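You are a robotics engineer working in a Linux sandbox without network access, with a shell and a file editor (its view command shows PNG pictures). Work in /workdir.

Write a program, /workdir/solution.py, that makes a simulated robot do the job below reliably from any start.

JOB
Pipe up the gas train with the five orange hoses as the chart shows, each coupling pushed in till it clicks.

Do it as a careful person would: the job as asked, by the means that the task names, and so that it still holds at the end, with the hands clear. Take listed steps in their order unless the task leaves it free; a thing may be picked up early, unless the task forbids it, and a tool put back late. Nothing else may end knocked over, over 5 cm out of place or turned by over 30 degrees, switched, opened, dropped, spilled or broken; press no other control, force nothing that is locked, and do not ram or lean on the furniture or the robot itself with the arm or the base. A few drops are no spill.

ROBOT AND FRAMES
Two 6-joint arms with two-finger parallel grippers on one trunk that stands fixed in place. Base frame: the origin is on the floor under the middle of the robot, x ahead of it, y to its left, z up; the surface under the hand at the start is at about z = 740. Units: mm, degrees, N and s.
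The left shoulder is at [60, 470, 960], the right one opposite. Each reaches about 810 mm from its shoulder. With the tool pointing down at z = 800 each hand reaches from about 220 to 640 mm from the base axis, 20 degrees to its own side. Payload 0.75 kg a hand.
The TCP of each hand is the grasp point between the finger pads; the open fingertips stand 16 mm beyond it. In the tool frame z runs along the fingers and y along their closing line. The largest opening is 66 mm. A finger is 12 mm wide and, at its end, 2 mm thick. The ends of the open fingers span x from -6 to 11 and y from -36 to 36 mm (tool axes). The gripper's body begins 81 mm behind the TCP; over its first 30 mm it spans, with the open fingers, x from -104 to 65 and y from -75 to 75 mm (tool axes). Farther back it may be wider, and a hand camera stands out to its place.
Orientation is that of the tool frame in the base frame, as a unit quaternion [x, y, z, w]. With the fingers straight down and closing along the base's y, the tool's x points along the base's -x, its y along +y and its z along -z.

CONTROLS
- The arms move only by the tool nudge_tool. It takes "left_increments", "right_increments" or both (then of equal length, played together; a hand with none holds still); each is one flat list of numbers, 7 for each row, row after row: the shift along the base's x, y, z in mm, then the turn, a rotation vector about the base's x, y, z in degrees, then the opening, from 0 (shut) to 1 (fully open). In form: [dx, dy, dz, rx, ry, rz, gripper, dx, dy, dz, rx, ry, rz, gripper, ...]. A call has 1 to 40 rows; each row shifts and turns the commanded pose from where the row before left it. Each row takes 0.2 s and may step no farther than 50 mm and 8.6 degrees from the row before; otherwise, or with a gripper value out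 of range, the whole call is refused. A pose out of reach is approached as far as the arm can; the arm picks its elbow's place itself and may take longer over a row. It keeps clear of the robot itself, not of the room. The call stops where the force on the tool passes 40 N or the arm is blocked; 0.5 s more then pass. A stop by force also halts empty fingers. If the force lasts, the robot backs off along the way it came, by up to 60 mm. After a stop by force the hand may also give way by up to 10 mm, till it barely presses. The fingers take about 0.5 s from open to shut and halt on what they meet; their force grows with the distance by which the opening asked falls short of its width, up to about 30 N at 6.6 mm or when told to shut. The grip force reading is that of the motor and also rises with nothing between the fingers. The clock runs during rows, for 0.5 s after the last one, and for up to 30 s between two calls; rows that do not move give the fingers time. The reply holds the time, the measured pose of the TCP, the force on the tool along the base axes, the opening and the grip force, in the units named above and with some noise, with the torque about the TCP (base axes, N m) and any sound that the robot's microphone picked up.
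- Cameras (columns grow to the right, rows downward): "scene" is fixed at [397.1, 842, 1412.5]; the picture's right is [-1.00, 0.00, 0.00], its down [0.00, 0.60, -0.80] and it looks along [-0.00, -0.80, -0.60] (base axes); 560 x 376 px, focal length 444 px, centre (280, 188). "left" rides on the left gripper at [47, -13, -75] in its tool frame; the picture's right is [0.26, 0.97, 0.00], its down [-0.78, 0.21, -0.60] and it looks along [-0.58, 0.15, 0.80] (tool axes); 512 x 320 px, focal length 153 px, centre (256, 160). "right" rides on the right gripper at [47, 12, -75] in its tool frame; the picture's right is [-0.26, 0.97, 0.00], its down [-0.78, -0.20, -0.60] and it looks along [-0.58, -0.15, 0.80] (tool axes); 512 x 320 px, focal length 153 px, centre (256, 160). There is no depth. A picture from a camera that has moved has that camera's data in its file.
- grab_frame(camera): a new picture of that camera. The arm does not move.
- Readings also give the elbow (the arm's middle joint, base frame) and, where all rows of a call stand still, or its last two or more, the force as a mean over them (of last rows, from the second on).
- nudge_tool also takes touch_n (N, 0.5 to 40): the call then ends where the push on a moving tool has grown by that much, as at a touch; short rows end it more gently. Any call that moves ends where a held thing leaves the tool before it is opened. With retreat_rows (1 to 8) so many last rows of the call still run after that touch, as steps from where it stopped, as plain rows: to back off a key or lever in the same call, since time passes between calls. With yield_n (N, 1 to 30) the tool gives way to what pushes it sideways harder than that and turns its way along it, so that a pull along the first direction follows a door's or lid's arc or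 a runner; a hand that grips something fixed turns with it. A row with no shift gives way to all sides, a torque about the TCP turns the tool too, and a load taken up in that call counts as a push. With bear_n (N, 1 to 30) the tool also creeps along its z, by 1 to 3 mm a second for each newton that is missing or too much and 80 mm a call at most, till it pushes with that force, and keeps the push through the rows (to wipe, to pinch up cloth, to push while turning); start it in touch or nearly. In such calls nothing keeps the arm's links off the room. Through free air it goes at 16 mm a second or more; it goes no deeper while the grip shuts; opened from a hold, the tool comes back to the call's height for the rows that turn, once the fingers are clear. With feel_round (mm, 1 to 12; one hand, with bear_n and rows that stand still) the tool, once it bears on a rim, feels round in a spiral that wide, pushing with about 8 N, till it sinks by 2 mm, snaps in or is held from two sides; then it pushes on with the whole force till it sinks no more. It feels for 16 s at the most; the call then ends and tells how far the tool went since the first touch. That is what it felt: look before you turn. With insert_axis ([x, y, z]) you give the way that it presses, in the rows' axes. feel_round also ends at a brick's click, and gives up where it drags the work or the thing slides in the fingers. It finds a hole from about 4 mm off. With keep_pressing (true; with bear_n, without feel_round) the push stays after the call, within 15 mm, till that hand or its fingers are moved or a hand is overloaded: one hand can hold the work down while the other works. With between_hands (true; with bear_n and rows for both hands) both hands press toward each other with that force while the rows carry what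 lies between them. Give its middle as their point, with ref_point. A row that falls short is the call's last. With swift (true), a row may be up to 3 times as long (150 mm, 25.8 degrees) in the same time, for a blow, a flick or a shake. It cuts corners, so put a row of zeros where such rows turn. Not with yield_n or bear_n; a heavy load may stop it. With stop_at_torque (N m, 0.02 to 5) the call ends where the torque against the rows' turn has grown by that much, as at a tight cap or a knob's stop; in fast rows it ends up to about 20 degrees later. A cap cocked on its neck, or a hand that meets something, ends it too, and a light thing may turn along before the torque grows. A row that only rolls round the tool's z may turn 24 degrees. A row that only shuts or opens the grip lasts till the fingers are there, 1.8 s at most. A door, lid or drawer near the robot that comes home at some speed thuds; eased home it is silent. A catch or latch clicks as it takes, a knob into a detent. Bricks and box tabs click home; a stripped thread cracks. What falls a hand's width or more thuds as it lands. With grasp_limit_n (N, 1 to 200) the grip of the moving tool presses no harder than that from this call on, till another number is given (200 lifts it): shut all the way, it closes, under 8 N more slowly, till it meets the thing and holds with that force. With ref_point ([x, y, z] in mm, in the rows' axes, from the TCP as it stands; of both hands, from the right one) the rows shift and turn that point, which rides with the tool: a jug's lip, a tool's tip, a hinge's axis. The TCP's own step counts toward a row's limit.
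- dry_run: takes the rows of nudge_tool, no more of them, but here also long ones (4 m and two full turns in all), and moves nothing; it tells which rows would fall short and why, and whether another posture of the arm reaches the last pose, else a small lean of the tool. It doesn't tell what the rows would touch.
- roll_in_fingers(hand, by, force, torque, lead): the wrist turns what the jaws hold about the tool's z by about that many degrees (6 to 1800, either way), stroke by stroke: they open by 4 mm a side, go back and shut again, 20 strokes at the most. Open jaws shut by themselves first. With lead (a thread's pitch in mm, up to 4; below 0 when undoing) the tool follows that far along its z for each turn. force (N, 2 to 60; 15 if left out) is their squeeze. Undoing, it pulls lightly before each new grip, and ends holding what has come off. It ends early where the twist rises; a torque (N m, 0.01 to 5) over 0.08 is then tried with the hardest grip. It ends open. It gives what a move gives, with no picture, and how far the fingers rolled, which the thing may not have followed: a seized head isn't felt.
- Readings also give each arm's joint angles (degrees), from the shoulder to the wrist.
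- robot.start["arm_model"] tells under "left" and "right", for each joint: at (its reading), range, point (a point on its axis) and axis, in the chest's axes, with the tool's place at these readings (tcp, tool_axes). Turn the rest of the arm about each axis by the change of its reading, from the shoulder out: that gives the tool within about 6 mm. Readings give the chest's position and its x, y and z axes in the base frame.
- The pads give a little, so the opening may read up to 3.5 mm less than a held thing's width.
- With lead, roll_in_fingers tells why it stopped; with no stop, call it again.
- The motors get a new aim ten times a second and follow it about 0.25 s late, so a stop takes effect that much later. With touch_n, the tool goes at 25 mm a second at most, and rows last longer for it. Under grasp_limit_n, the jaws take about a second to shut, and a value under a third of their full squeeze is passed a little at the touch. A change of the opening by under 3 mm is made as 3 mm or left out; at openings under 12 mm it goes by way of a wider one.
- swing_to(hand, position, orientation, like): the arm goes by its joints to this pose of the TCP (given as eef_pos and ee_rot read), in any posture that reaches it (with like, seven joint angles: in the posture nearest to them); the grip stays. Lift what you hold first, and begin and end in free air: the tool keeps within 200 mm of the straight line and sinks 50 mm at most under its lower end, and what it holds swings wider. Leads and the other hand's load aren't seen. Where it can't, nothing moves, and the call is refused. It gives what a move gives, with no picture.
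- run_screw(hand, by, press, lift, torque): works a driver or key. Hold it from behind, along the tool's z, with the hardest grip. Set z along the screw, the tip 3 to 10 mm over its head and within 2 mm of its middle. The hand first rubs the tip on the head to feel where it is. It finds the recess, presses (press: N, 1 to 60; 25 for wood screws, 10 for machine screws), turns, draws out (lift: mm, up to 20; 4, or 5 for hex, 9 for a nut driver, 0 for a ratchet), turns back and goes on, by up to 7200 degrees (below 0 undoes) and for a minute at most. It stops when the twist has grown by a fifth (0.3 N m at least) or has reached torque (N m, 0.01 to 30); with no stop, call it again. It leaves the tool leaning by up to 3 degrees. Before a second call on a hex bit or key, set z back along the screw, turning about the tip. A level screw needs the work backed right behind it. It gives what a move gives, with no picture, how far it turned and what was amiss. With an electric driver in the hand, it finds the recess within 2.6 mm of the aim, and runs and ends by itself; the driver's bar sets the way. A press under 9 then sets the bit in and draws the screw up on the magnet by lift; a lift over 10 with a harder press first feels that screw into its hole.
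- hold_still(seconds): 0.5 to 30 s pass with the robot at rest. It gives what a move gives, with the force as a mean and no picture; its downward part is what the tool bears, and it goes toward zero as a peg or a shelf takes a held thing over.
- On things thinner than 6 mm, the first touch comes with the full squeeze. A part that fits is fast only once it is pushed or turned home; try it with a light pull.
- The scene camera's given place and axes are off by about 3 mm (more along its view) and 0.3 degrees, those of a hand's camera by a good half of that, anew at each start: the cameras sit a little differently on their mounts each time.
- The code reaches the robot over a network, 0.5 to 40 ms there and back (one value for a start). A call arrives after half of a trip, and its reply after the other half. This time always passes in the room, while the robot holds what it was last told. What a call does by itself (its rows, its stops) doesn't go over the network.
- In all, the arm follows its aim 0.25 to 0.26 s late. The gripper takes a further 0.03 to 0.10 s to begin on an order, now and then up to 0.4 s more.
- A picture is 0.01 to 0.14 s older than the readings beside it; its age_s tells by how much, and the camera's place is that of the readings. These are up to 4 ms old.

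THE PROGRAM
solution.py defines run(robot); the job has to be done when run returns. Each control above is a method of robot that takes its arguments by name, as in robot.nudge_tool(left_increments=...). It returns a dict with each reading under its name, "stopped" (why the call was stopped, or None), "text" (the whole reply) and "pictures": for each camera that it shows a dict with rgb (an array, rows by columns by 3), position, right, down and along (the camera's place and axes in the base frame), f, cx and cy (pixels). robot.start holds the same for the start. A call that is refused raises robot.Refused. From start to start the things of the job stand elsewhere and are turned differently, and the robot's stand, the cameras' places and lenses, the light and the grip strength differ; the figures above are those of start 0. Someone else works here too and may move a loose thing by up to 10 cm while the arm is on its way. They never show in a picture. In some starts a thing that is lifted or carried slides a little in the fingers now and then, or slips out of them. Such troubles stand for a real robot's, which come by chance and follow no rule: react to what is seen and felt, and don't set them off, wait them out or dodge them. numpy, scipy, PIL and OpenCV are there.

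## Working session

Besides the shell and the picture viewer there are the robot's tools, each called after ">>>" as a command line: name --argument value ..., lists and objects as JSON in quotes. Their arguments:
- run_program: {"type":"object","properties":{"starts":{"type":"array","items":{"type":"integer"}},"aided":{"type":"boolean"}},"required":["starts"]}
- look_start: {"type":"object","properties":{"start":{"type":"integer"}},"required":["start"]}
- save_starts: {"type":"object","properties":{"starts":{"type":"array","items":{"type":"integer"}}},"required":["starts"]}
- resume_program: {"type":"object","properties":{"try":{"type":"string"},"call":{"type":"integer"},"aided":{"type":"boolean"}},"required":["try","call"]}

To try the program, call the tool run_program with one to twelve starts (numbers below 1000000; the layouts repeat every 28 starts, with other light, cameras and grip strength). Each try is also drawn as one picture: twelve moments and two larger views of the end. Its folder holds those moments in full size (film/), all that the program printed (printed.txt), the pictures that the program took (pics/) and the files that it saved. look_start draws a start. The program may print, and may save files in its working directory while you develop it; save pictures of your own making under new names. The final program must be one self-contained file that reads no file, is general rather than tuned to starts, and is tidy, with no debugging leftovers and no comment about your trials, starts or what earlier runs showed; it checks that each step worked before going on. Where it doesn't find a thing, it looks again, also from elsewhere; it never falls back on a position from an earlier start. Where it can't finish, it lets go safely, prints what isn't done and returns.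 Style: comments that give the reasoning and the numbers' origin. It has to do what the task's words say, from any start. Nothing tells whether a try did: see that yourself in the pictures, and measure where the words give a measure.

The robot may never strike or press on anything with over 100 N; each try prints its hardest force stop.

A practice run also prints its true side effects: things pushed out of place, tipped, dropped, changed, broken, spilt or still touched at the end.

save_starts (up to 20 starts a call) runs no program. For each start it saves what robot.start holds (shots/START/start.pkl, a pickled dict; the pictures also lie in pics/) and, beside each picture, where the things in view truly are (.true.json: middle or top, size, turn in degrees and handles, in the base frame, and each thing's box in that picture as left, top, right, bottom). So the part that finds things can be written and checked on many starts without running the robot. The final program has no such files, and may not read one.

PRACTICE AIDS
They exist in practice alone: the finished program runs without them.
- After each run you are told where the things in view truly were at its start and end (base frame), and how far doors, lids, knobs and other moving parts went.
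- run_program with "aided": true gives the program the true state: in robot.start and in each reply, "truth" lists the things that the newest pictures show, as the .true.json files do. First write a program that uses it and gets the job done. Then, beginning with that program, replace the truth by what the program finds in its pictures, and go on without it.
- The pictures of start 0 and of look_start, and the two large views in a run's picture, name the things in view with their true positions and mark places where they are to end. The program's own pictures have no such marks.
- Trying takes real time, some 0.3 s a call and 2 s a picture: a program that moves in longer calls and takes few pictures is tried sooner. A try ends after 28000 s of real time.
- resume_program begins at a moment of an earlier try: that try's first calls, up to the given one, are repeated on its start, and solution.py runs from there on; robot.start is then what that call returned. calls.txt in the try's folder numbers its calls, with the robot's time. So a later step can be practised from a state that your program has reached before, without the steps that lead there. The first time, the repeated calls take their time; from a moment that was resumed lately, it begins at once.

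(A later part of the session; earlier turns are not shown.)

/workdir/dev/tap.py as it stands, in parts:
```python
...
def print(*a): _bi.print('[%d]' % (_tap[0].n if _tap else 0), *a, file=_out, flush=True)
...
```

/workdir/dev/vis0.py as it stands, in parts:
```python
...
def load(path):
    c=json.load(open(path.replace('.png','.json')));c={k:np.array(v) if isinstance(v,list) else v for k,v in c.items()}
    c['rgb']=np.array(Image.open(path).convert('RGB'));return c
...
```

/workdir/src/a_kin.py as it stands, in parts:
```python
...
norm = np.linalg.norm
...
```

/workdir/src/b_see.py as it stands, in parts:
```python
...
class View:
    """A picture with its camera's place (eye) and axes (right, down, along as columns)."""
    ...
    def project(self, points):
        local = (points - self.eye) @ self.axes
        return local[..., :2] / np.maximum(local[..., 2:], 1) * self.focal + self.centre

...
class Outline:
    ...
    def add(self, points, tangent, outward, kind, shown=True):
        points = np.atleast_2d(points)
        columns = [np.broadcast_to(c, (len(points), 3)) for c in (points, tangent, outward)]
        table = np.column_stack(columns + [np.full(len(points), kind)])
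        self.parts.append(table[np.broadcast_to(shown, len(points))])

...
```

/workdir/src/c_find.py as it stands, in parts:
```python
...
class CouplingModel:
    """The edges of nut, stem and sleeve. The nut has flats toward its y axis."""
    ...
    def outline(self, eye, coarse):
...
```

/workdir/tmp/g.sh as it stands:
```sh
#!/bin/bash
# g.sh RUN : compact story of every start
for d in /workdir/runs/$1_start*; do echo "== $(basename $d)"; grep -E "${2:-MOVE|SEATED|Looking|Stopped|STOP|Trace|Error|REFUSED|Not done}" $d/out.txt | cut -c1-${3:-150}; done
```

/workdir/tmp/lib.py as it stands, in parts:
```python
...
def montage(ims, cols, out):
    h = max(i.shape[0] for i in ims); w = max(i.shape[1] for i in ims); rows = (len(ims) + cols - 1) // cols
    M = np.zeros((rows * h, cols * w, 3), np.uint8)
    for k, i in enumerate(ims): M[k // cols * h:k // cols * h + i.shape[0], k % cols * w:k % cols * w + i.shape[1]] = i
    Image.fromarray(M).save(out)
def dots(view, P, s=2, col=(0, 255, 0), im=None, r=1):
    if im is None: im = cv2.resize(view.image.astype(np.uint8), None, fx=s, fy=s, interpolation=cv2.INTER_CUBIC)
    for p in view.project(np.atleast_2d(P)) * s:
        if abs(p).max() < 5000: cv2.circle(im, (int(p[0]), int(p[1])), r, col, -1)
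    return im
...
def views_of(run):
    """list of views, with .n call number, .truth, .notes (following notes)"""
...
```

>>> run_program --starts '[0,1,2,3]' --aided true

```text
start 0: the program ran to its end; ended at 1823 s after 1116 calls; force stops 0; side effects: none; picture: runs/019_start0/film.png
truly, at the start (base frame, mm): gas hose middle [286.0, 160.0, 744.0]; hose coupling middle [273.0, 341.0, 747.0], turned 3.0 degrees; hose coupling middle [295.0, -21.0, 747.0], turned -177.0 degrees; gas hose middle [381.0, 18.0, 744.0]; hose coupling middle [412.0, 197.0, 747.0], turned -10.0 degrees; hose coupling middle [343.0, -160.0, 747.0], turned 168.0 degrees; gas hose middle [490.0, 121.0, 744.0]; hose coupling middle [487.0, 301.0, 747.0], turned 5.0 degrees; hose coupling middle [464.0, -58.0, 747.0], turned 169.0 degrees; gas hose middle [433.0, -101.0, 744.0]; hose coupling middle [444.0, 81.0, 747.0], turned -5.0 degrees; hose coupling middle [427.0, -282.0, 747.0], turned 180.0 degrees; gas hose middle [465.0, 189.0, 745.0]; hose coupling middle [440.0, 369.0, 747.0], turned 6.0 degrees; hose coupling middle [493.0, 10.0, 748.0], turned -169.0 degrees; hose chart middle [755.0, 175.0, 913.0], turned -107.0 degrees
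truly, at the end (base frame, mm): gas hose middle [557.0, 115.0, 964.0]; hose coupling middle [555.0, 210.0, 877.0], turned 57.0 degrees; hose coupling middle [555.0, 25.0, 877.0], turned 25.0 degrees; gas hose middle [421.0, 21.0, 745.0]; hose coupling middle [364.0, 192.0, 747.0], turned 30.0 degrees; hose coupling middle [459.0, -155.0, 747.0], turned -178.0 degrees; gas hose middle [490.0, 121.0, 744.0]; hose coupling middle [487.0, 301.0, 747.0], turned 5.0 degrees; hose coupling middle [464.0, -58.0, 747.0], turned 168.0 degrees; gas hose middle [564.0, -183.0, 970.0]; hose coupling middle [555.0, -112.0, 877.0], turned 61.0 degrees; hose coupling middle [555.0, -250.0, 877.0], turned 52.0 degrees; gas hose middle [448.0, 189.0, 745.0]; hose coupling middle [432.0, 367.0, 747.0], turned 20.0 degrees; hose coupling middle [446.0, 8.0, 747.0], turned -179.0 degrees; yellow tray middle [400.0, -505.0, 757.0], turned -90.0 degrees
real 1947 s, 1116 calls

start 1: the program ran to its end; ended at 1901 s after 1206 calls; force stops 0; side effects: none; picture: runs/019_start1/film.png
truly, at the start (base frame, mm): gas hose middle [279.0, 209.0, 744.0]; hose coupling middle [266.0, 390.0, 747.0], turned 3.0 degrees; hose coupling middle [288.0, 28.0, 747.0], turned -177.0 degrees; gas hose middle [423.0, 7.0, 744.0]; hose coupling middle [403.0, 187.0, 747.0], turned 8.0 degrees; hose coupling middle [429.0, -174.0, 747.0], turned -179.0 degrees; gas hose middle [326.0, 119.0, 744.0]; hose coupling middle [358.0, 298.0, 747.0], turned -11.0 degrees; hose coupling middle [291.0, -59.0, 747.0], turned 169.0 degrees; gas hose middle [407.0, 0.0, 747.0]; hose coupling middle [441.0, 178.0, 748.0], turned -11.0 degrees; hose coupling middle [370.0, -178.0,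 747.0], turned 169.0 degrees; gas hose middle [463.0, 167.0, 744.0]; hose coupling middle [459.0, 348.0, 747.0], turned 1.0 degrees; hose coupling middle [464.0, -15.0, 747.0], turned -179.0 degrees; hose chart middle [763.0, -70.0, 913.0], turned -92.0 degrees
truly, at the end (base frame, mm): gas hose middle [553.0, 177.0, 968.0]; hose coupling middle [555.0, 255.0, 877.0], turned 128.0 degrees; hose coupling middle [555.0, 96.0, 877.0], turned 139.0 degrees; gas hose middle [549.0, -175.0, 970.0]; hose coupling middle [555.0, -249.0, 877.0], turned 64.0 degrees; hose coupling middle [555.0, -112.0, 877.0], turned 146.0 degrees; gas hose middle [562.0, 245.0, 960.0]; hose coupling middle [555.0, 347.0, 877.0], turned 124.0 degrees; hose coupling middle [555.0, 140.0, 877.0], turned 130.0 degrees; gas hose middle [559.0, -114.0, 965.0]; hose coupling middle [555.0, -19.0, 877.0], turned 28.0 degrees; hose coupling middle [555.0, -205.0, 877.0], turned 56.0 degrees; gas hose middle [557.0, 115.0, 964.0]; hose coupling middle [555.0, 211.0, 877.0], turned 31.0 degrees; hose coupling middle [555.0, 24.0, 877.0], turned 103.0 degrees; yellow tray middle [400.0, -505.0, 757.0], turned -90.0 degrees
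real 2073 s, 1206 calls

start 2: the program ran to its end; ended at 388 s after 277 calls; force stops 0; side effects: none; picture: runs/019_start2/film.png
truly, at the start (base frame, mm): gas hose middle [289.0, 203.0, 744.0]; hose coupling middle [276.0, 384.0, 747.0], turned 3.0 degrees; hose coupling middle [298.0, 22.0, 747.0], turned -177.0 degrees; gas hose middle [318.0, 6.0, 744.0]; hose coupling middle [313.0, 188.0, 747.0], turned 1.0 degrees; hose coupling middle [320.0, -175.0, 747.0], turned -179.0 degrees; gas hose middle [371.0, 207.0, 744.0]; hose coupling middle [394.0, 387.0, 747.0], turned -8.0 degrees; hose coupling middle [346.0, 27.0, 747.0], turned 172.0 degrees; gas hose middle [426.0, 0.0, 745.0]; hose coupling middle [472.0, 176.0, 747.0], turned -17.0 degrees; hose coupling middle [393.0, -178.0, 747.0], turned 174.0 degrees; gas hose middle [451.0, 143.0, 744.0]; hose coupling middle [407.0, 319.0, 747.0], turned 13.0 degrees; hose coupling middle [491.0, -34.0, 747.0], turned -167.0 degrees; hose chart middle [767.0, 20.0, 913.0], turned -92.0 degrees
truly, at the end (base frame, mm): gas hose middle [438.0, 409.0, 746.0]; hose coupling middle [419.0, 585.0, 748.0], turned 27.0 degrees; hose coupling middle [416.0, 230.0, 749.0], turned 171.0 degrees; gas hose middle [318.0, 7.0, 744.0]; hose coupling middle [313.0, 188.0, 747.0], turned 1.0 degrees; hose coupling middle [320.0, -175.0, 747.0], turned -179.0 degrees; gas hose middle [555.0, 363.0, 893.0]; hose coupling middle [543.0, 463.0, 763.0], turned 50.0 degrees; hose coupling middle [555.0, 255.0, 877.0], turned 129.0 degrees; gas hose middle [428.0, 0.0, 745.0]; hose coupling middle [470.0, 176.0, 747.0], turned -14.0 degrees; hose coupling middle [392.0, -178.0, 747.0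], turned 172.0 degrees; gas hose middle [451.0, 143.0, 744.0]; hose coupling middle [408.0, 319.0, 747.0], turned 14.0 degrees; hose coupling middle [491.0, -34.0, 747.0], turned -167.0 degrees; yellow tray middle [400.0, -505.0, 757.0], turned -90.0 degrees
real 385 s, 277 calls

start 3: the program ran to its end; ended at 707 s after 484 calls; force stops 0; side effects: none; picture: runs/019_start3/film.png
truly, at the start (base frame, mm): gas hose middle [239.0, 52.0, 744.0]; hose coupling middle [260.0, 233.0, 747.0], turned -7.0 degrees; hose coupling middle [214.0, -128.0, 747.0], turned 173.0 degrees; gas hose middle [272.0, -241.0, 744.0]; hose coupling middle [259.0, -59.0, 747.0], turned 4.0 degrees; hose coupling middle [282.0, -422.0, 747.0], turned -176.0 degrees; gas hose middle [401.0, -81.0, 744.0]; hose coupling middle [378.0, 99.0, 747.0], turned 7.0 degrees; hose coupling middle [421.0, -262.0, 747.0], turned -173.0 degrees; gas hose middle [375.0, -183.0, 744.0]; hose coupling middle [375.0, -1.0, 747.0], turned 0.0 degrees; hose coupling middle [372.0, -364.0, 747.0], turned 180.0 degrees; gas hose middle [324.0, -30.0, 744.0]; hose coupling middle [337.0, 151.0, 747.0], turned -4.0 degrees; hose coupling middle [309.0, -211.0, 747.0], turned 176.0 degrees; hose chart middle [712.0, -187.0, 913.0], turned -75.0 degrees
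truly, at the end (base frame, mm): gas hose middle [314.0, 74.0, 747.0]; hose coupling middle [247.0, 241.0, 747.0], turned 32.0 degrees; hose coupling middle [391.0, -89.0, 748.0], turned -148.0 degrees; gas hose middle [484.0, -365.0, 896.0]; hose coupling middle [504.0, -262.0, 877.0], turned 80.0 degrees; hose coupling middle [469.0, -458.0, 763.0], turned 76.0 degrees; gas hose middle [403.0, -85.0, 744.0]; hose coupling middle [378.0, 94.0, 747.0], turned 9.0 degrees; hose coupling middle [420.0, -266.0, 747.0], turned -175.0 degrees; gas hose middle [375.0, -183.0, 744.0]; hose coupling middle [376.0, -1.0, 747.0], turned -1.0 degrees; hose coupling middle [372.0, -364.0, 747.0], turned 180.0 degrees; gas hose middle [359.0, -36.0, 747.0]; hose coupling middle [326.0, 140.0, 748.0], turned 176.0 degrees; hose coupling middle [432.0, -200.0, 747.0], turned 29.0 degrees; sealing ring middle [285.0, 470.0, 746.0], turned -90.0 degrees
real 746 s, 484 calls
```

```bash
cd /workdir; tmp/g.sh 019
```

```text
== 019_start0
[28] MOVE WASHER OUT left cost 3.0 [276.6 334.2 747.1] [-0.1  1.   0. ] -138 [-43.7  22.3 130.9  19.5  42.8  27.1]
[75] SEATED WASHER OUT True [ 0.7 -1.2  0.7]
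[85] MOVE DRYER IN right cost 1.6 [435.1  40.  766.4] [-0.4 -0.3 -0.9] None [54.1 51.8 68.6 -3.8 28.2 14.8]
[153] STOP lost right [-12.  -18.4 -75.8] [ 52.3  51.2  67.9 -65.2  25.4  82.6] [ 52.5  48.   66.  -66.6  25.2  81.9]
[155] STOP lost right [-14.2 -21.  -83.5] [ 52.3  51.7  68.2 -64.5  25.5  82.3] [ 52.5  48.1  65.9 -66.4  25.2  81.9]
[170] SEATED DRYER IN True [ 0.7 -0.2  0.7]
[179] MOVE TRAP OUT left cost 3.5 [443.4 359.6 746.8] [-0.1  1.   0. ] -138 [-25.1  36.2 100.6  19.8  54.5  46.3]
[306] Looking again: the socket's bore was not found
[322] MOVE BUBBLER IN right cost 3.4 [ 416.2 -287.   754.3] [-0. -1. -0.] 138 [ 35.2  36.   98.9 -17.   57.1 -43. ]
[450] Looking again: the socket's bore was not found
[466] MOVE BUBBLER IN right cost 3.6 [427.7  71.1 748.4] [0.2 1.  0. ] -138 [ 51.2  57.8  59.6  23.2  37.2 136.8]
[512] SEATED BUBBLER IN True [0.6 0.7 0. ]
[519] MOVE FLASK OUT right cost 1.5 [ 486.2 -304.2  765. ] [ 0.1 -0.1 -1. ] None [   1.5   39.   111.    81.8   51.1 -152.7]
[558] SEATED FLASK OUT False [ 0.8 -0.2  0.7]
[567] MOVE TRAP OUT left cost 3.5 [410.2 187.8 751. ] [ 0.2  1.  -0.1] -138 [-44.3  40.8  88.4  12.3  57.9  51.2]
[689] Looking again: the socket's bore was not found
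[705] MOVE DRYER OUT right cost 4.8 [ 460.3 -160.   748.4] [ 0.4 -0.9  0. ] 138 [ 45.3  51.6  68.4 -18.3  69.  -57.5]
[825] Looking again: the socket's bore was not found
[841] MOVE DRYER OUT left cost 3.9 [370.6 187.1 746.8] [-0.3  1.  -0. ] -138 [-48.5  49.4  76.2  12.   80.   21.2]
[969] Looking again: the socket's bore was not found
[983] MOVE TRAP OUT left cost 6.2 [436.1 362.2 746.9] [-0.3  1.  -0. ] -138 [-23.8  36.3 100.2  16.2  56.3  39.2]
[1108] Looking again: the socket's bore was not found
[1116] Not done: NITROGEN OUT
[1116] Not done: WASHER IN
[1116] Not done: TRAP IN
[1116] Not done: TRAP OUT
[1116] Not done: DRYER OUT
[1116] Not done: FLASK IN
[1116] Not done: FLASK OUT
== 019_start1
[28] MOVE TRAP IN left cost 2.8 [284.9 -56.5 746.5] [-0.2 -1.   0. ] 138 [ -59.5   45.4   86.2  -41.3   30.  -107.3]
[76] SEATED TRAP IN True [ 0.6 -0.2  0.5]
[83] MOVE NITROGEN OUT left cost 0.4 [449.9 309.9 762. ] [-0.2  0.2 -0.9] None [-36.2  29.8 130.4 -60.5 -34.7  41.9]
[95] Looking again: the nut is not between the fingers
[106] MOVE NITROGEN OUT left cost 0.5 [435.7 313.5 761.5] [-0.1  0.3 -0.9] None [-39.7  31.3 133.5 -59.4 -42.7  39.1]
[241] SEATED NITROGEN OUT True [ 0.6 -0.3  0.5]
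[252] MOVE DRYER OUT left cost 3.2 [433.9 180.5 748.2] [ 0.1  1.  -0.1] -138 [-47.3  52.3  69.4  21.3  76.9  43. ]
[290] SEATED DRYER OUT True [0.5 0.8 0.5]
[298] MOVE FLASK IN right cost 0.8 [ 418.3 -180.4  763.8] [-0.2 -0.3 -0.9] None [ 52.2  32.7 118.1  84.5 -31.6 -61.5]
[444] SEATED FLASK IN True [ 0.5 -0.8  0.8]
[455] MOVE BUBBLER IN right cost 3.8 [ 425.4 -167.   748.2] [ 0.1 -1.  -0.2] 138 [ 43.3  44.6  80.7  -8.2  60.9 -46.5]
[592] Looking again: the socket's bore was not found
[608] MOVE WASHER OUT left cost 4.0 [448.8 352.8 747.1] [-0.  1. -0.] -138 [-30.2  41.3  94.4  28.3  64.1  41.5]
[643] SEATED WASHER OUT True [0.5 0.5 0.6]
[650] MOVE DRYER IN left cost 1.4 [451.5  25.7 761.2] [-0.2 -0.4 -0.9] None [ -60.    50.1   80.7   66.7   40.2 -131.2]
[719] STOP lost left [-12.8  17.8 -74.6] [-52.3  49.5  71.8  70.2  34.7 -95.2] [-52.6  46.1  70.2  72.6  34.8 -95.7]
[721] STOP lost left [-15.6  20.7 -75.3] [-52.3  50.2  72.2  69.7  34.6 -95.4] [-52.5  47.   70.1  72.3  34.2 -96. ]
[727] SEATED DRYER IN True [ 0.5 -0.4  0.7]
[736] MOVE TRAP OUT left cost 4.0 [282.5  32.7 746. ] [ 0.1 -1.   0. ] 138 [ -59.4   35.5  102.4  -17.8   26.2 -140. ]
[849] SEATED TRAP OUT True [0.6 1.3 0.5]
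[856] MOVE WASHER IN left cost 1.0 [462.9 293.5 759.9] [-0.   0.4 -0.9] None [-10.2  31.7 116.1 -71.8  33.6 129.2]
[889] SEATED WASHER IN True [ 0.5 -0.3  0.7]
[898] MOVE BUBBLER IN left cost 5.0 [410.3 191.6 748. ] [ 0.1  1.  -0.1] -138 [-47.7  47.2  79.3  19.9  71.2  40.6]
[1051] Looking again: the socket's bore was not found
[1065] MOVE BUBBLER IN right cost 6.0 [ 408.1 -169.2  745.2] [-0.1 -1.  -0. ] 138 [ 45.9  48.2  75.7 -11.   70.4 -32. ]
[1155] STOP lost right [-20.9 -18.6 -72.4] [ 27.8  36.  101.6 -58.6 -20.7  51.1] [ 28.1  32.6  99.6 -56.4 -22.7  50. ]
[1161] SEATED BUBBLER IN True [ 0.5 -1.6  0.8]
[1172] MOVE FLASK OUT right cost 2.9 [463.   68.7 761.5] [ 0.   0.1 -1. ] None [ 61.   59.8  61.6 -63.3  31.3  90.3]
[1205] SEATED FLASK OUT True [ 0.6 -0.9  0.7]
== 019_start2
[32] MOVE WASHER IN left cost 3.0 [274.1 382.3 755.8] [-0.1  1.   0. ] -138 [-42.1  23.7 131.7  27.   51.5  21.5]
[159] Looking again: the socket's bore was not found
[175] MOVE WASHER IN left cost 2.8 [350.7  31.4 747.8] [-0.2 -1.  -0. ] 138 [-47.4  41.   94.1 -42.2  33.8 -95. ]
[222] SEATED WASHER IN True [0.6 0.2 0. ]
[234] Looking again: the hose's loose end was not found
[249] Looking again: the hose's loose end was not found
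[262] Looking again: the hose's loose end was not found
[276] Looking again: the hose's loose end was not found
[277] Not done: NITROGEN OUT
[277] Not done: WASHER OUT
[277] Not done: TRAP IN
[277] Not done: TRAP OUT
[277] Not done: DRYER IN
[277] Not done: DRYER OUT
[277] Not done: BUBBLER IN
[277] Not done: FLASK IN
[277] Not done: FLASK OUT
== 019_start3
[32] MOVE WASHER IN left cost 3.8 [335.5 148.4 749. ] [ 0.1  1.  -0.1] -138 [-53.4  38.2  93.9   8.5  56.3  36.3]
[169] Looking again: the socket's bore was not found
[185] MOVE WASHER IN left cost 4.0 [258.4 231.  747.1] [ 0.1  1.  -0. ] -138 [-54.5  31.  112.4   6.3  56.6  40.5]
[315] Looking again: the socket's bore was not found
[331] MOVE BUBBLER IN right cost 3.8 [255.7 -63.2 745.5] [-0.   1.  -0.2] -138 [ 55.9  34.  105.5  30.6  35.8 122.5]
[426] SEATED BUBBLER IN True [0.4 1.  0.6]
[440] Looking again: the hose's loose end was not found
[454] Looking again: the hose's loose end was not found
[468] Looking again: the hose's loose end was not found
[483] Looking again: the hose's loose end was not found
[484] Not done: NITROGEN OUT
[484] Not done: WASHER IN
[484] Not done: WASHER OUT
[484] Not done: TRAP IN
[484] Not done: TRAP OUT
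[484] Not done: DRYER IN
[484] Not done: DRYER OUT
[484] Not done: FLASK IN
[484] Not done: FLASK OUT
```

```bash
cd /workdir; awk -F'[][]' '$2>=28 && $2<=306' runs/019_start0/out.txt | grep -vE "refind|true pick|found" | cut -c1-200 | head -150
```

```text
[28] MOVE WASHER OUT left cost 3.0 [276.6 334.2 747.1] [-0.1  1.   0. ] -138 [-43.7  22.3 130.9  19.5  42.8  27.1]
[35]    closed 14.5
[37]       true held [271.0, 342.0, 817.0] seen-true [-0.6 -5.  -1.6] tilt true 90 seen 87
[37]    held 1 [-0.61, 0.73, 0.35, 0.32, 0.56, 0.7, 0.22, 0.23] [ 4.6 -1.9 14.2] slant 71.3 side 0.1
[37]    seat az -40 [-22.1  25.3 116.1  30.1 -35.6 -19.4] from [-42.2   7.3 132.7  14.2  52.3  35.7]
[42]       true held [491.0, 211.0, 920.0] seen-true [ 1.5 -9.9  1.5] tilt true 4 seen 1
[42]    held 1 [-0.31, 0.73, 0.37, 0.32, 0.59, 0.62, 0.29, 0.24] [ 4.4 -1.  15.7] slant 70.6 side 0.5
[44]       true held [554.0, 210.0, 899.0] seen-true [  1.8 -11.2   1.9] tilt true 4 seen 1
[44]    held 1 [-0.26, 0.76, 0.44, 0.34, 0.62, 0.63, 0.32, 0.32] [ 4.5 -0.7 16.2] slant 71.3 side 0.4
[44]    sight True [  0.7 128.    2.8] miss [ 1.5 -1.4  8.8] tilt [-0.7  0.2] fk-seen [-0.2  0.2 -0. ]
[48]       true held [553.0, 212.0, 893.0] seen-true [  2.  -10.9   2. ] tilt true 3 seen 0
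[48]    held 0 [0.85, 0.77, 0.4, 0.33, 0.65, 0.59, 0.23, 0.36] [ 4.7 -0.6 16.2] slant 71.3 side 0.3
[48]    sight True [  0.7 140.    1.6] miss [-0.  -0.3  2.9] tilt [0.  0.1] fk-seen [-0.2  0.1  0.1]
[51]    spot [1. 0.] poised [1.2 0.4 1.9] landed [ 1.3  0.7 -0.6] [-1.3 -0.6  5.7]
[54]    spot [-0.5  0. ] poised [-0.4  0.2  3.7] landed [ 0.4  0.3 -0.7] [-1.2 -0.2  5.8]
[59]    spot [3. 0.] poised [ 2.5 -0.2  2.7] landed [ 3.3  0.1 -3.1] [-0.1 -0.   4.2]
[60]    sink 0 [ 4.3  0.9 -5. ] [-6.4 -1.5  8.7]
[61]    sink 4 [ 3.1  0.8 -8.2] [-9.3 -2.6  7.9]
[62]    sink -4 [ 4.6  0.7 -7.7] [-1.3 -0.5  5.1]
[63]    sink 8 [ 2.   0.8 -9.2] [-16.4  -4.   10.5]
[64]       true sunk [557.0, 210.0, 882.0] seen-true [-1.8 -8.6  1.1] tilt true 5 seen 0
[65]    push 5 [-0.4 -0.   0.1] [-5.  -1.4 12.5] 
[66]    push 8 [-0.7 -0.1  0.1] [-1.1 -1.  14.5] 
[67]    push 10 [-0.5  0.2 -0.1] [-5.  -0.9 20.1] 
[68]    push 12 [-0.6  0.  -0.2] [-2.8 -0.9 23. ] 
[69]    push 14 [-0.9  0.  -0.5] [-0.3 -1.4 23.7] 
[70]    push 16 [-2.9 -0.  -6.9] [ 2.3 -0.3 22.9] heard: snap
[75] SEATED WASHER OUT True [ 0.7 -1.2  0.7]
[85] traced q 0.96 score 0.69 4 [435.1  40.  766.4] [-0.4 -0.3 -0.9] dist 201 az -127
[85]       true end [437.0, 47.0, 763.0] seen-true [-1.9 -7.   3.4] tilt true 21 seen 29
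[85] MOVE DRYER IN right cost 1.6 [435.1  40.  766.4] [-0.4 -0.3 -0.9] None [54.1 51.8 68.6 -3.8 28.2 14.8]
[95]    closed 14.1
[97]       true held [424.0, 47.0, 803.0] seen-true [-1.5 -7.7  1.7] tilt true 21 seen 20
[97]    held 1 [-0.41, 0.66, 0.27, 0.27, 0.52, 0.65, 0.24, 0.32] [ 6.6 -0.1  9.8] slant 55.6 side -0.4
[97]    seat az 20 [ 51.9  46.2  63.5 -55.7  31.6  71. ] from [ 56.6  44.1  76.8 -15.6  24.7  23.3]
[99]       true held [491.0, 24.0, 920.0] seen-true [-3.2 -8.8  1.6] tilt true 2 seen 0
[99]    held 1 [-0.31, 0.72, 0.33, 0.37, 0.55, 0.55, 0.3, 0.3] [6.6 0.  9.8] slant 54.6 side -0.4
[101]       true held [555.0, 26.0, 898.0] seen-true [ -3.  -11.    2.8] tilt true 2 seen 0
[101]    held 1 [-0.29, 0.74, 0.44, 0.34, 0.59, 0.55, 0.34, 0.38] [ 6.6 -0.1  9.6] slant 54.7 side -0.4
[101]    sight True [  0.8 120.    3.8] miss [0.6 1.1 8. ] tilt [0.  0.1] fk-seen [-0.3 -0.1  0. ]
[104]       true held [554.0, 24.0, 894.0] seen-true [ -2.5 -10.    1.9] tilt true 2 seen 0
[104]    held 0 [0.79, 0.74, 0.45, 0.35, 0.56, 0.52, 0.37, 0.33] [ 6.7 -0.1  9.7] slant 54.9 side -0.2
[104]    sight True [  0.8 116.    0.8] miss [-0.2  0.3  3.1] tilt [-0.1  0.1] fk-seen [-0.4 -0.3 -0.1]
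[106]    spot [1. 0.] poised [ 0.7 -0.3  1.8] landed [ 0.8 -0.  -2.9] [-3.6 -3.1  4.1]
[111]    spot [2.8 0. ] poised [3.4 0.4 2.5] landed [ 3.8 -0.2 -0.9] [-2.1  0.1  5.2]
[115]    spot [-1.  0.] poised [-0.9 -0.5  3. ] landed [ 1.3  0.1 -2.5] [2.2 2.2 3.6]
[120]    spot [-1.  0.] poised [-1.  -1.2  0.7] landed [ 0.7  0.4 -2.6] [0.8 1.1 2.2]
[125]    spot [-1.2  0. ] poised [-1.6 -0.4  0.9] landed [-0.9 -0.3 -1.1] [-6.2 -4.9  5.7]
[130]    spot [-2.5  0. ] poised [-3.1  1.3  3.6] landed [-1.5  0.5 -1.4] [-0.4  0.9  4.8]
[135]    spot [2.8 0.5] poised [3.6 0.8 5.3] landed [ 4.   1.5 -0.8] [-0.5  0.5  4.6]
[138]       true held [555.0, 25.0, 903.0] seen-true [ -2.4 -10.9   1.7] tilt true 2 seen 1
[138]    held 1 [-0.26, 0.77, 0.41, 0.34, 0.6, 0.57, 0.35, 0.36] [ 6.4 -0.3 10. ] slant 55.1 side 0.3
[138]    sight True [  0.8 119.    2.4] miss [ 0.9  0.3 11.9] tilt [-0.1  0.6] fk-seen [-0.6 -0.1  0.4]
[142]       true held [554.0, 24.0, 893.0] seen-true [ -2.5 -10.6   2.6] tilt true 2 seen 0
[142]    held 0 [0.81, 0.78, 0.5, 0.43, 0.6, 0.58, 0.4, 0.38] [ 6.4 -0.3 10. ] slant 55.3 side 0.3
[142]    sight True [  0.8 114.    0.7] miss [-0.4 -0.2  2.8] tilt [-0.3 -0.1] fk-seen [-0.6 -0.4 -0.2]
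[144]    spot [1. 0.] poised [ 1.5 -0.   2.8] landed [ 2.4  0.3 -3.1] [-0.2  1.2  4.3]
[145]    sink 0 [ 2.6 -0.  -3.3] [-9.2 -3.7  7.9]
[146]    sink 4 [ 3.1  0.  -3.4] [-13.4  -6.7   8.1]
[147]    sink -4 [ 6.4  0.7 -8.4] [2.8 3.7 5.6]
[148]       true sunk [556.0, 25.0, 883.0] seen-true [ -4.2 -11.2   0.6] tilt true 4 seen 0
[149]    push 5 [-0.4  0.3 -1.3] [-3.1 -2.2 10.8] 
[150]    push 8 [-0.3  0.2 -2. ] [-3.7 -2.  14.1] 
[151]    push 10 [-0.2  0.4 -2.5] [-5.5 -3.2 19.8] 
[152]    push 12 [-0.1  0.3 -2.7] [-4.2 -1.9 21.7] 
[153] STOP lost right [-12.  -18.4 -75.8] [ 52.3  51.2  67.9 -65.2  25.4  82.6] [ 52.5  48.   66.  -66.6  25.2  81.9]
[154]    push 14 [-0.2  0.1 -1.4] [-4.4 -1.4  2. ] 
[155] STOP lost right [-14.2 -21.  -83.5] [ 52.3  51.7  68.2 -64.5  25.5  82.3] [ 52.5  48.1  65.9 -66.4  25.2  81.9]
[156]    push 16 [-0.5 -0.5 -1.8] [-4.6 -2.1  1.1] 
[162]    behind 3.94 7.5
[163]    push 8 [-0.   0.1 -0.8] [-1.6 -1.  15.6] 
[164]    push 10 [ 0.2  0.4 -1.1] [-3.7 -2.  19.4] 
[165]    push 13 [-1.8  0.5 -6.8] [-3.6 -0.9 22. ] heard: snap
[170] SEATED DRYER IN True [ 0.7 -0.2  0.7]
[179] MOVE TRAP OUT left cost 3.5 [443.4 359.6 746.8] [-0.1  1.   0. ] -138 [-25.1  36.2 100.6  19.8  54.5  46.3]
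[186]    closed 14.5
[188]       true held [423.0, 369.0, 817.0] seen-true [ 1.9 -8.5  1.6] tilt true 90 seen 87
[188]    held 1 [-0.34, 0.7, 0.3, 0.33, 0.55, 0.68, 0.18, 0.26] [ 5.1 -0.7 13. ] slant 70.7 side 0.3
[188]    seat az -40 [-36.9  31.9 101.9   7.2 -24.7  -5.8] from [-25.2  23.8 105.3  16.7  60.3  50.6]
[193]       true held [488.0, 97.0, 918.0] seen-true [ -1.5 -10.3   3.2] tilt true 3 seen 1
[193]    held 1 [-0.35, 0.7, 0.33, 0.32, 0.59, 0.6, 0.27, 0.25] [ 4.6 -0.6 14.1] slant 69.5 side 0.7
[195]       true held [553.0, 97.0, 898.0] seen-true [ -1.6 -11.1   3.5] tilt true 4 seen 1
[195]    held 1 [-0.24, 0.78, 0.38, 0.32, 0.67, 0.66, 0.34, 0.28] [ 4.5 -0.5 14.6] slant 69.6 side 0.7
[195]    sight True [  0.7 119.    1. ] miss [-1.   0.   8.2] tilt [-0.   0.5] fk-seen [-0.1 -0.2 -0. ]
[198]       true held [554.0, 96.0, 894.0] seen-true [ -1.4 -11.    2.8] tilt true 4 seen 0
[198]    held 0 [0.85, 0.77, 0.37, 0.29, 0.6, 0.66, 0.2, 0.27] [ 4.5 -0.5 14.6] slant 69.6 side 0.7
[198]    sight True [  0.7 124.    0.6] miss [ 0.6 -0.1  3.6] tilt [ 0.2 -0.1] fk-seen [-0.3  0.2  0.1]
[202]    spot [1. 0.] poised [ 1.1 -0.9  2.7] landed [ 1.5 -0.6 -0.6] [-4.   0.3  6.1]
[207]    spot [-0.2  0. ] poised [0.3 1.5 1.1] landed [ 1.9  2.3 -0.7] [-0.2  0.8  5.2]
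[211]    spot [-0.2  0. ] poised [-0.5 -0.1  3.3] landed [ 0.3  0.6 -0.9] [-4.1  0.2  6. ]
[216]    spot [-1.2  0. ] poised [-1.2  0.1  3.6] landed [-0.7  0.3 -0.6] [-3.5 -0.2  5.5]
[220]    spot [3.2 0. ] poised [ 2.8 -0.   2.1] landed [ 3.4  0.4 -2.6] [-1.9 -0.3  4.2]
[223]    spot [-2.2  0. ] poised [-1.8  0.2  3.3] landed [-1.1 -0.1 -0.5] [-1.9 -0.3  5.1]
[228]    spot [-2.8  0. ] poised [-2.1 -0.   2. ] landed [-1.4  1.7 -0.3] [-0.3 -0.   4.3]
[231]       true held [553.0, 96.0, 898.0] seen-true [ -1.3 -11.    3. ] tilt true 5 seen 1
[231]    held 1 [-0.29, 0.72, 0.39, 0.31, 0.58, 0.61, 0.33, 0.3] [ 4.4 -0.4 14.7] slant 69.7 side 0.5
[231]    sight True [  0.7 119.    2.7] miss [-0.5 -1.1  7.6] tilt [-0.8 -0.6] fk-seen [-0.5 -0.4  0.2]
[235]       true held [553.0, 96.0, 893.0] seen-true [ -1.4 -11.1   3.5] tilt true 5 seen 0
[235]    held 0 [0.86, 0.78, 0.37, 0.34, 0.65, 0.67, 0.22, 0.22] [ 4.5 -0.5 14.7] slant 69.6 side 0.5
[235]    sight True [  0.7 126.    0.7] miss [-0.1 -1.   3.1] tilt [-0.1 -0.1] fk-seen [-0.1  0.3 -0.2]
[239]    spot [1. 0.] poised [1.4 0.3 1.5] landed [ 2.9  0.5 -1.2] [1.5 0.1 3.9]
[244]    spot [0.8 0. ] poised [ 0.6 -1.3  1.6] landed [ 1.5 -0.7 -0.4] [-3.1  0.   6. ]
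[248]    spot [-0.2  0. ] poised [-0.2  0.2  4.4] landed [ 1.2  0.1 -0.3] [-3.1  0.2  6.5]
[251]    spot [-0.8  0. ] poised [-0.9  0.4  0.9] landed [ 0.6  0.6 -0.3] [-0.2  0.2  4.9]
[256]    spot [-1.  0.] poised [-0.6  1.3  3.9] landed [ 0.6  1.1 -0.3] [-1.8  1.2  5.8]
[261]    spot [-1.2  0. ] poised [-1.6 -0.9  1.9] landed [-0.6 -1.5 -0.3] [-3.7  0.1  5.6]
[266]    spot [-1.2  0.2] poised [-1.   0.6  1.6] landed [-0.6  0.5 -0.3] [-2.7  0.1  5.6]
[269]       true held [554.0, 98.0, 899.0] seen-true [ -0.5 -11.3   2.9] tilt true 5 seen 1
[269]    held 1 [-0.25, 0.74, 0.34, 0.32, 0.67, 0.64, 0.32, 0.29] [ 4.4 -0.4 15. ] slant 70.4 side 0.5
[269]    sight True [  0.7 115.    0.6] miss [-0.2  1.6  8.5] tilt [-1.   0.2] fk-seen [-0.1 -0.1  0.2]
[272]       true held [553.0, 97.0, 894.0] seen-true [ -1.2 -11.3   3.6] tilt true 4 seen 0
[272]    held 0 [0.82, 0.75, 0.36, 0.33, 0.62, 0.63, 0.22, 0.22] [ 4.4 -0.4 15. ] slant 70.4 side 0.4
[272]    sight True [  0.7 125.    0.3] miss [-0.3 -0.3  4.2] tilt [ 0.2 -0.3] fk-seen [-0.1  0.3  0.1]
[276]    spot [1. 0.] poised [1.3 0.  1.8] landed [ 2.   0.1 -0.7] [-1.1 -0.6  5.1]
[280]    spot [0. 0.] poised [0.2 0.  3.4] landed [ 1.4  0.4 -0.5] [-0.8  0.1  5.3]
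[285]    spot [-0.5  0. ] poised [-0.7 -0.5  1.9] landed [ 0.4 -0.6 -0.6] [-2.8 -0.1  6.1]
[290]    spot [-1.2  0. ] poised [-1.3 -0.6  3.7] landed [ 0.3  0.3 -0.5] [-1.8 -0.2  6.1]
[295]    spot [-1.5  0. ] poised [-1.9 -0.6  2.4] landed [-0.5 -0.7 -0.4] [-1.5 -0.3  5.5]
[300]    spot [3.8 0. ] poised [3.4 0.3 1.5] landed [ 4.6  0.1 -2.5] [-1.3 -0.2  3.1]
[304]    spot [-2.  0.] poised [-2.  -0.   2.1] landed [-1.1  0.1 -0.7] [-2.1  0.2  5.2]
```

```bash
cd /workdir; cat > tmp/t3.py <<'E'
exec(open('/workdir/tmp/lib.py').read())
V=views_of('019_start0')
for v in V:
    if v.n in (37,42,44,48,64,97,104,198):
        for n in v.notes:
            if n['note']=='held':
                T=min([t for t in v.truth if t['name']=='hose coupling'],key=lambda t:norm(t['centre']-n['centre']))
                print(v.n,T,n['centre'],n['frame'].T.round(2).tolist())
print([t for t in V[8].truth if t['name']!='hose coupling'][:4])
ims=[]
for v in V:
    if v.n in (37,44,48,104,198,235):
        n=[n for n in v.notes if n['note']=='held'][0]
        c=view_c=v.project(n['centre']).astype(int); s=7
        im=cv2.resize(v.image.astype(np.uint8),None,fx=s,fy=s,interpolation=cv2.INTER_CUBIC)
        P=CouplingModel().outline((v.eye-n['centre'])@n['frame'],False)[0]@n['frame'].T+n['centre']
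        dots(v,P,s,im=im,r=2)
        ims.append(im[(c[1]-55)*s:(c[1]+45)*s,(c[0]-40)*s:(c[0]+40)*s])
montage(ims,3,'tmp/a.png')
E
python tmp/t3.py
```

```text
37 {'name': 'hose coupling', 'centre': [271.0, 342.0, 817.0], 'size': [16.0, 14.0, 47.0], 'yaw': 3.0, 'tilt': 90, 'foot_top_z': [810.0, 824.0]} [270.35 337.03 815.41] [[0.03, 0.05, 1.0], [1.0, 0.04, -0.03], [-0.04, 1.0, -0.05]]
42 {'name': 'hose coupling', 'centre': [491.0, 211.0, 920.0], 'size': [16.0, 14.0, 47.0], 'yaw': 50.0, 'tilt': 4, 'foot_top_z': [896.0, 944.0]} [492.46 201.11 921.46] [[-0.73, 0.69, -0.01], [0.69, 0.73, 0.01], [0.01, 0.0, -1.0]]
44 {'name': 'hose coupling', 'centre': [554.0, 210.0, 899.0], 'size': [16.0, 14.0, 47.0], 'yaw': 50.0, 'tilt': 4, 'foot_top_z': [875.0, 923.0]} [555.77 198.8  900.86] [[-0.76, 0.66, 0.01], [0.66, 0.76, 0.0], [-0.01, 0.01, -1.0]]
48 {'name': 'hose coupling', 'centre': [553.0, 212.0, 893.0], 'size': [16.0, 14.0, 47.0], 'yaw': 50.0, 'tilt': 3, 'foot_top_z': [869.0, 917.0]} [555.05 201.12 895.05] [[-0.75, 0.66, -0.0], [0.66, 0.75, 0.0], [0.0, 0.0, -1.0]]
97 {'name': 'hose coupling', 'centre': [424.0, 47.0, 803.0], 'size': [16.0, 14.0, 47.0], 'yaw': 64.0, 'tilt': 21, 'foot_top_z': [778.0, 829.0]} [422.53  39.27 804.73] [[-0.6, -0.72, 0.34], [-0.76, 0.65, 0.02], [-0.23, -0.25, -0.94]]
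104 {'name': 'hose coupling', 'centre': [554.0, 24.0, 894.0], 'size': [16.0, 14.0, 47.0], 'yaw': 38.0, 'tilt': 2, 'foot_top_z': [870.0, 917.0]} [551.49  13.97 895.87] [[-0.92, -0.4, 0.0], [-0.4, 0.92, 0.0], [-0.0, 0.0, -1.0]]
198 {'name': 'hose coupling', 'centre': [554.0, 96.0, 894.0], 'size': [16.0, 14.0, 47.0], 'yaw': 51.0, 'tilt': 4, 'foot_top_z': [870.0, 918.0]} [552.58  85.05 896.82] [[-0.76, 0.65, -0.0], [0.65, 0.76, -0.0], [0.0, -0.0, -1.0]]
[{'name': 'gas hose', 'centre': [286.0, 160.0, 744.0], 'corners': [[275.0, 320.0, 747.0], [294.0, 0.0, 747.0], [294.0, 0.0, 747.0], [275.0, 320.0, 747.0]], 'top_z': 747.0}, {'name': 'gas hose', 'centre': [381.0, 18.0, 744.0], 'corners': [[348.0, -139.0, 747.0], [348.0, -139.0, 747.0], [409.0, 176.0, 747.0], [409.0, 176.0, 747.0]], 'top_z': 747.0}, {'name': 'gas hose', 'centre': [490.0, 121.0, 744.0], 'corners': [[469.0, -37.0, 747.0], [469.0, -37.0, 747.0], [489.0, 280.0, 747.0], [489.0, 280.0, 747.0]], 'top_z': 747.0}, {'name': 'gas hose', 'centre': [433.0, -101.0, 744.0], 'corners': [[427.0, -261.0, 747.0], [427.0, -261.0, 747.0], [442.0, 59.0, 747.0], [442.0, 59.0, 747.0]], 'top_z': 747.0}]
```

View /workdir/tmp/a.png

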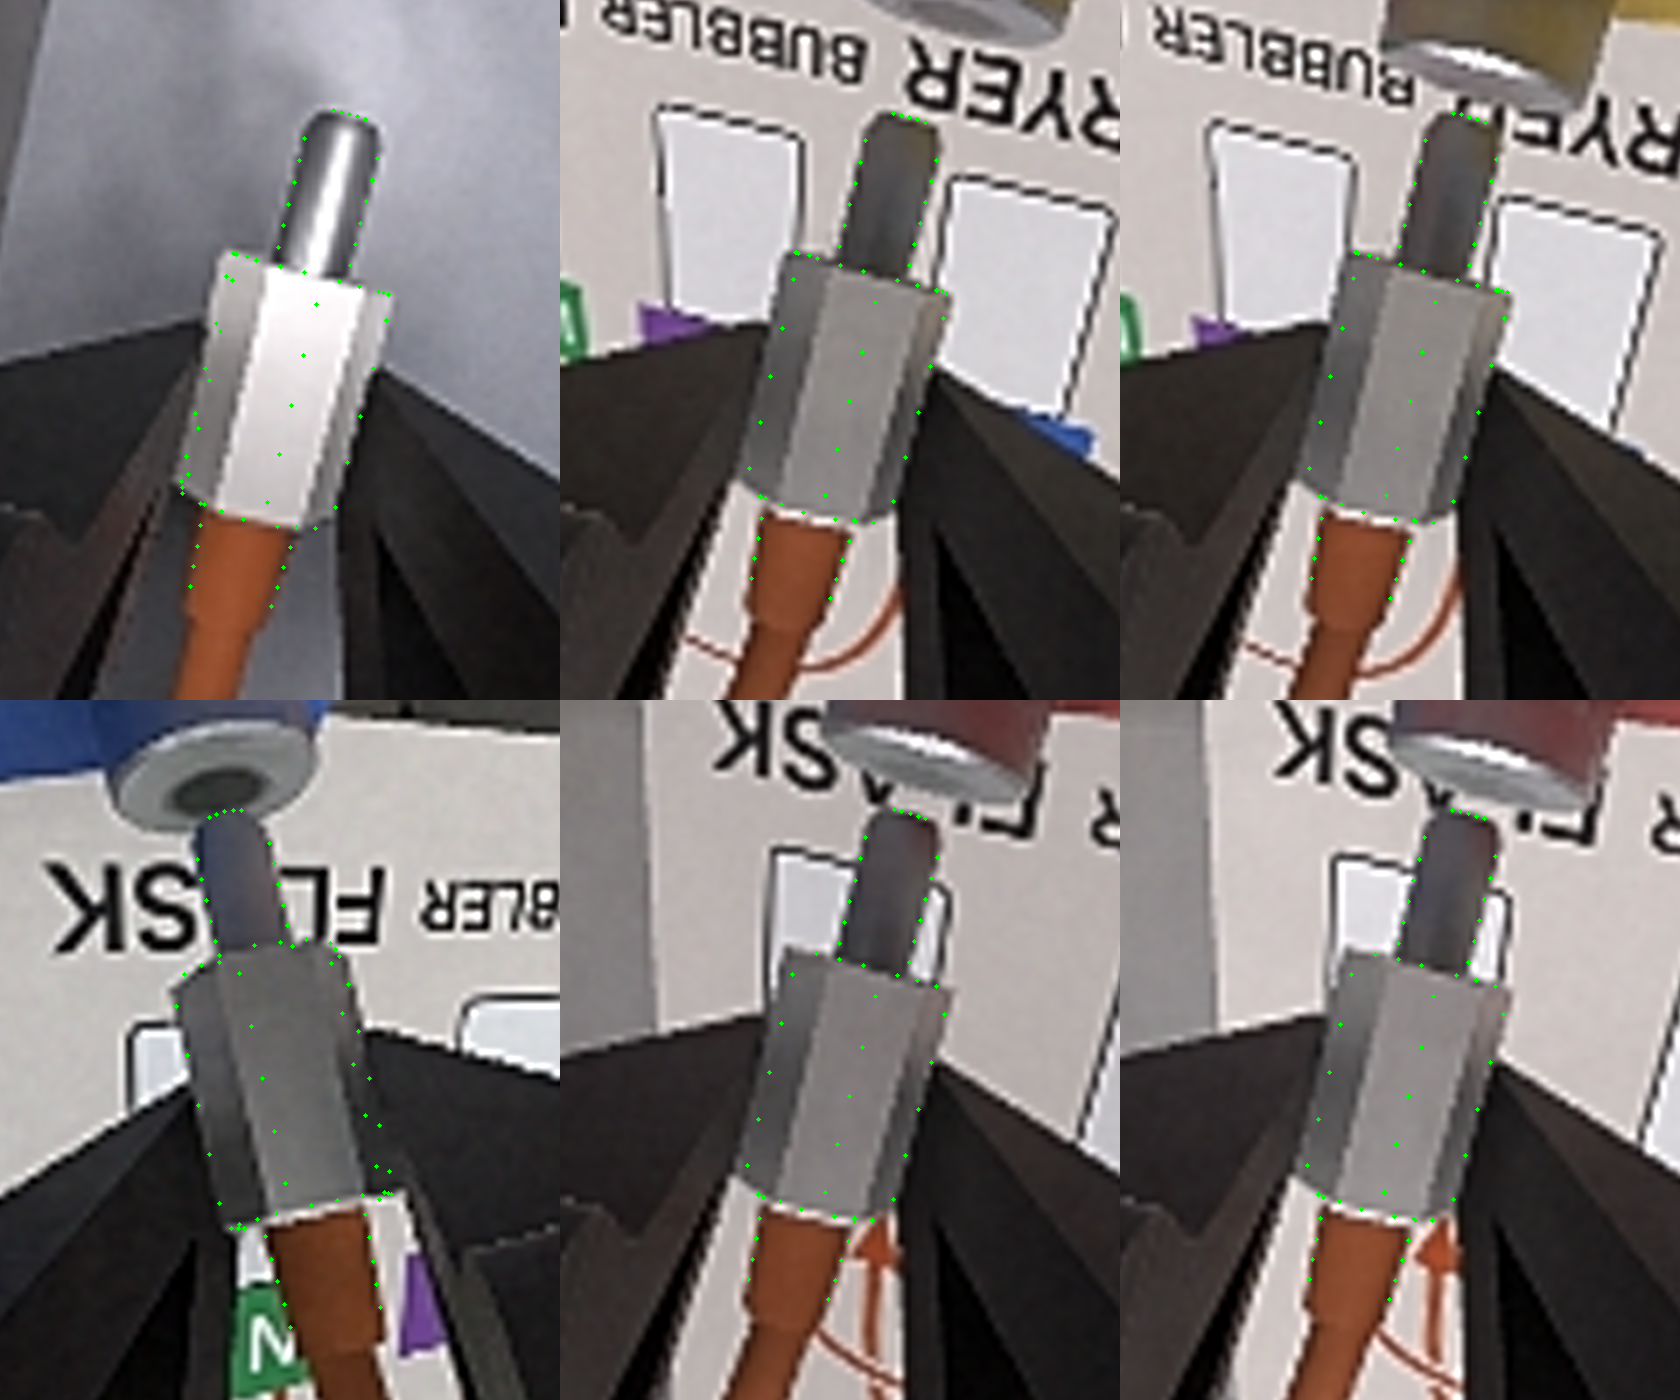

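```bash
cd /workdir; cat > tmp/mkheld.py <<'E'
exec(open('/workdir/tmp/lib.py').read())
# held-coupling views with truth
out=[]
for run in sys.argv[1:]:
    V=views_of(run); last=None
    for v in V:
        for n in v.notes:
            if n['note']=='held' and v.truth and v.pinned:
                T=[t for t in v.truth if t['name']=='hose coupling']
                if not T: continue
                T=min(T,key=lambda t:norm(t['centre']-n['centre']))
                if norm(T['centre']-n['centre'])>18: continue
                key=(T['yaw'],T['tilt'],tuple(T['centre']))
                if key==last: continue
                last=key
                c=v.project(n['centre']).astype(int)
                out.append(dict(run=run,n=v.n,cam=v.cam,rgb=v.image.astype(np.uint8),f=v.focal,c=v.centre,eye=v.eye,axes=v.axes,clear=v.clear>.5,rack=v.rack,T=T,centre=n['centre'],frame=n['frame'],
                    seated=[t['centre'] for t in v.truth if t['name']=='hose coupling' and t['tilt']<3 and 876<=t['centre'][2]<=878]))
    del V
pickle.dump(out,open('/workdir/tmp/held.pkl','wb')); print(len(out))
E
python tmp/mkheld.py 015_start0 015_start1 015_start2 015_start3 019_start0 019_start1 019_start2 019_start3
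cat > tmp/t4.py <<'E'
exec(open('/workdir/tmp/lib.py').read())
H=pickle.load(open('/workdir/tmp/held.pkl','rb'))
def mk(h):
    v=View(dict(rgb=h['rgb'],f=h['f'],cx=h['c'][0],cy=h['c'][1],position=h['eye'],right=h['axes'][:,0],down=h['axes'][:,1],along=h['axes'][:,2])); v.clear=h['clear'].astype(np.float32); return v
# true rack by start
TR={}
for h in H:
    for s in h['seated']: TR.setdefault(h['run'][-1],set()).add(tuple(s))
print(TR)
E
python tmp/t4.py
```

```text
215
{'0': {(555.0, 210.0, 877.0), (555.0, 140.0, 877.0), (555.0, -112.0, 877.0), (555.0, 255.0, 877.0), (555.0, 24.0, 877.0), (555.0, -249.0, 877.0), (555.0, -250.0, 877.0), (555.0, 25.0, 877.0), (556.0, 255.0, 877.0), (555.0, 95.0, 877.0), (555.0, 139.0, 877.0)}, '1': {(555.0, 210.0, 877.0), (555.0, 140.0, 877.0), (555.0, 211.0, 877.0), (555.0, 24.0, 877.0), (555.0, -19.0, 877.0), (555.0, 255.0, 877.0), (555.0, -112.0, 877.0), (555.0, 347.0, 877.0), (554.0, 140.0, 877.0), (555.0, 96.0, 877.0), (555.0, -205.0, 877.0), (555.0, -20.0, 877.0), (554.0, 348.0, 877.0), (555.0, 348.0, 877.0)}, '2': {(555.0, 255.0, 877.0), (555.0, 95.0, 877.0)}}
```

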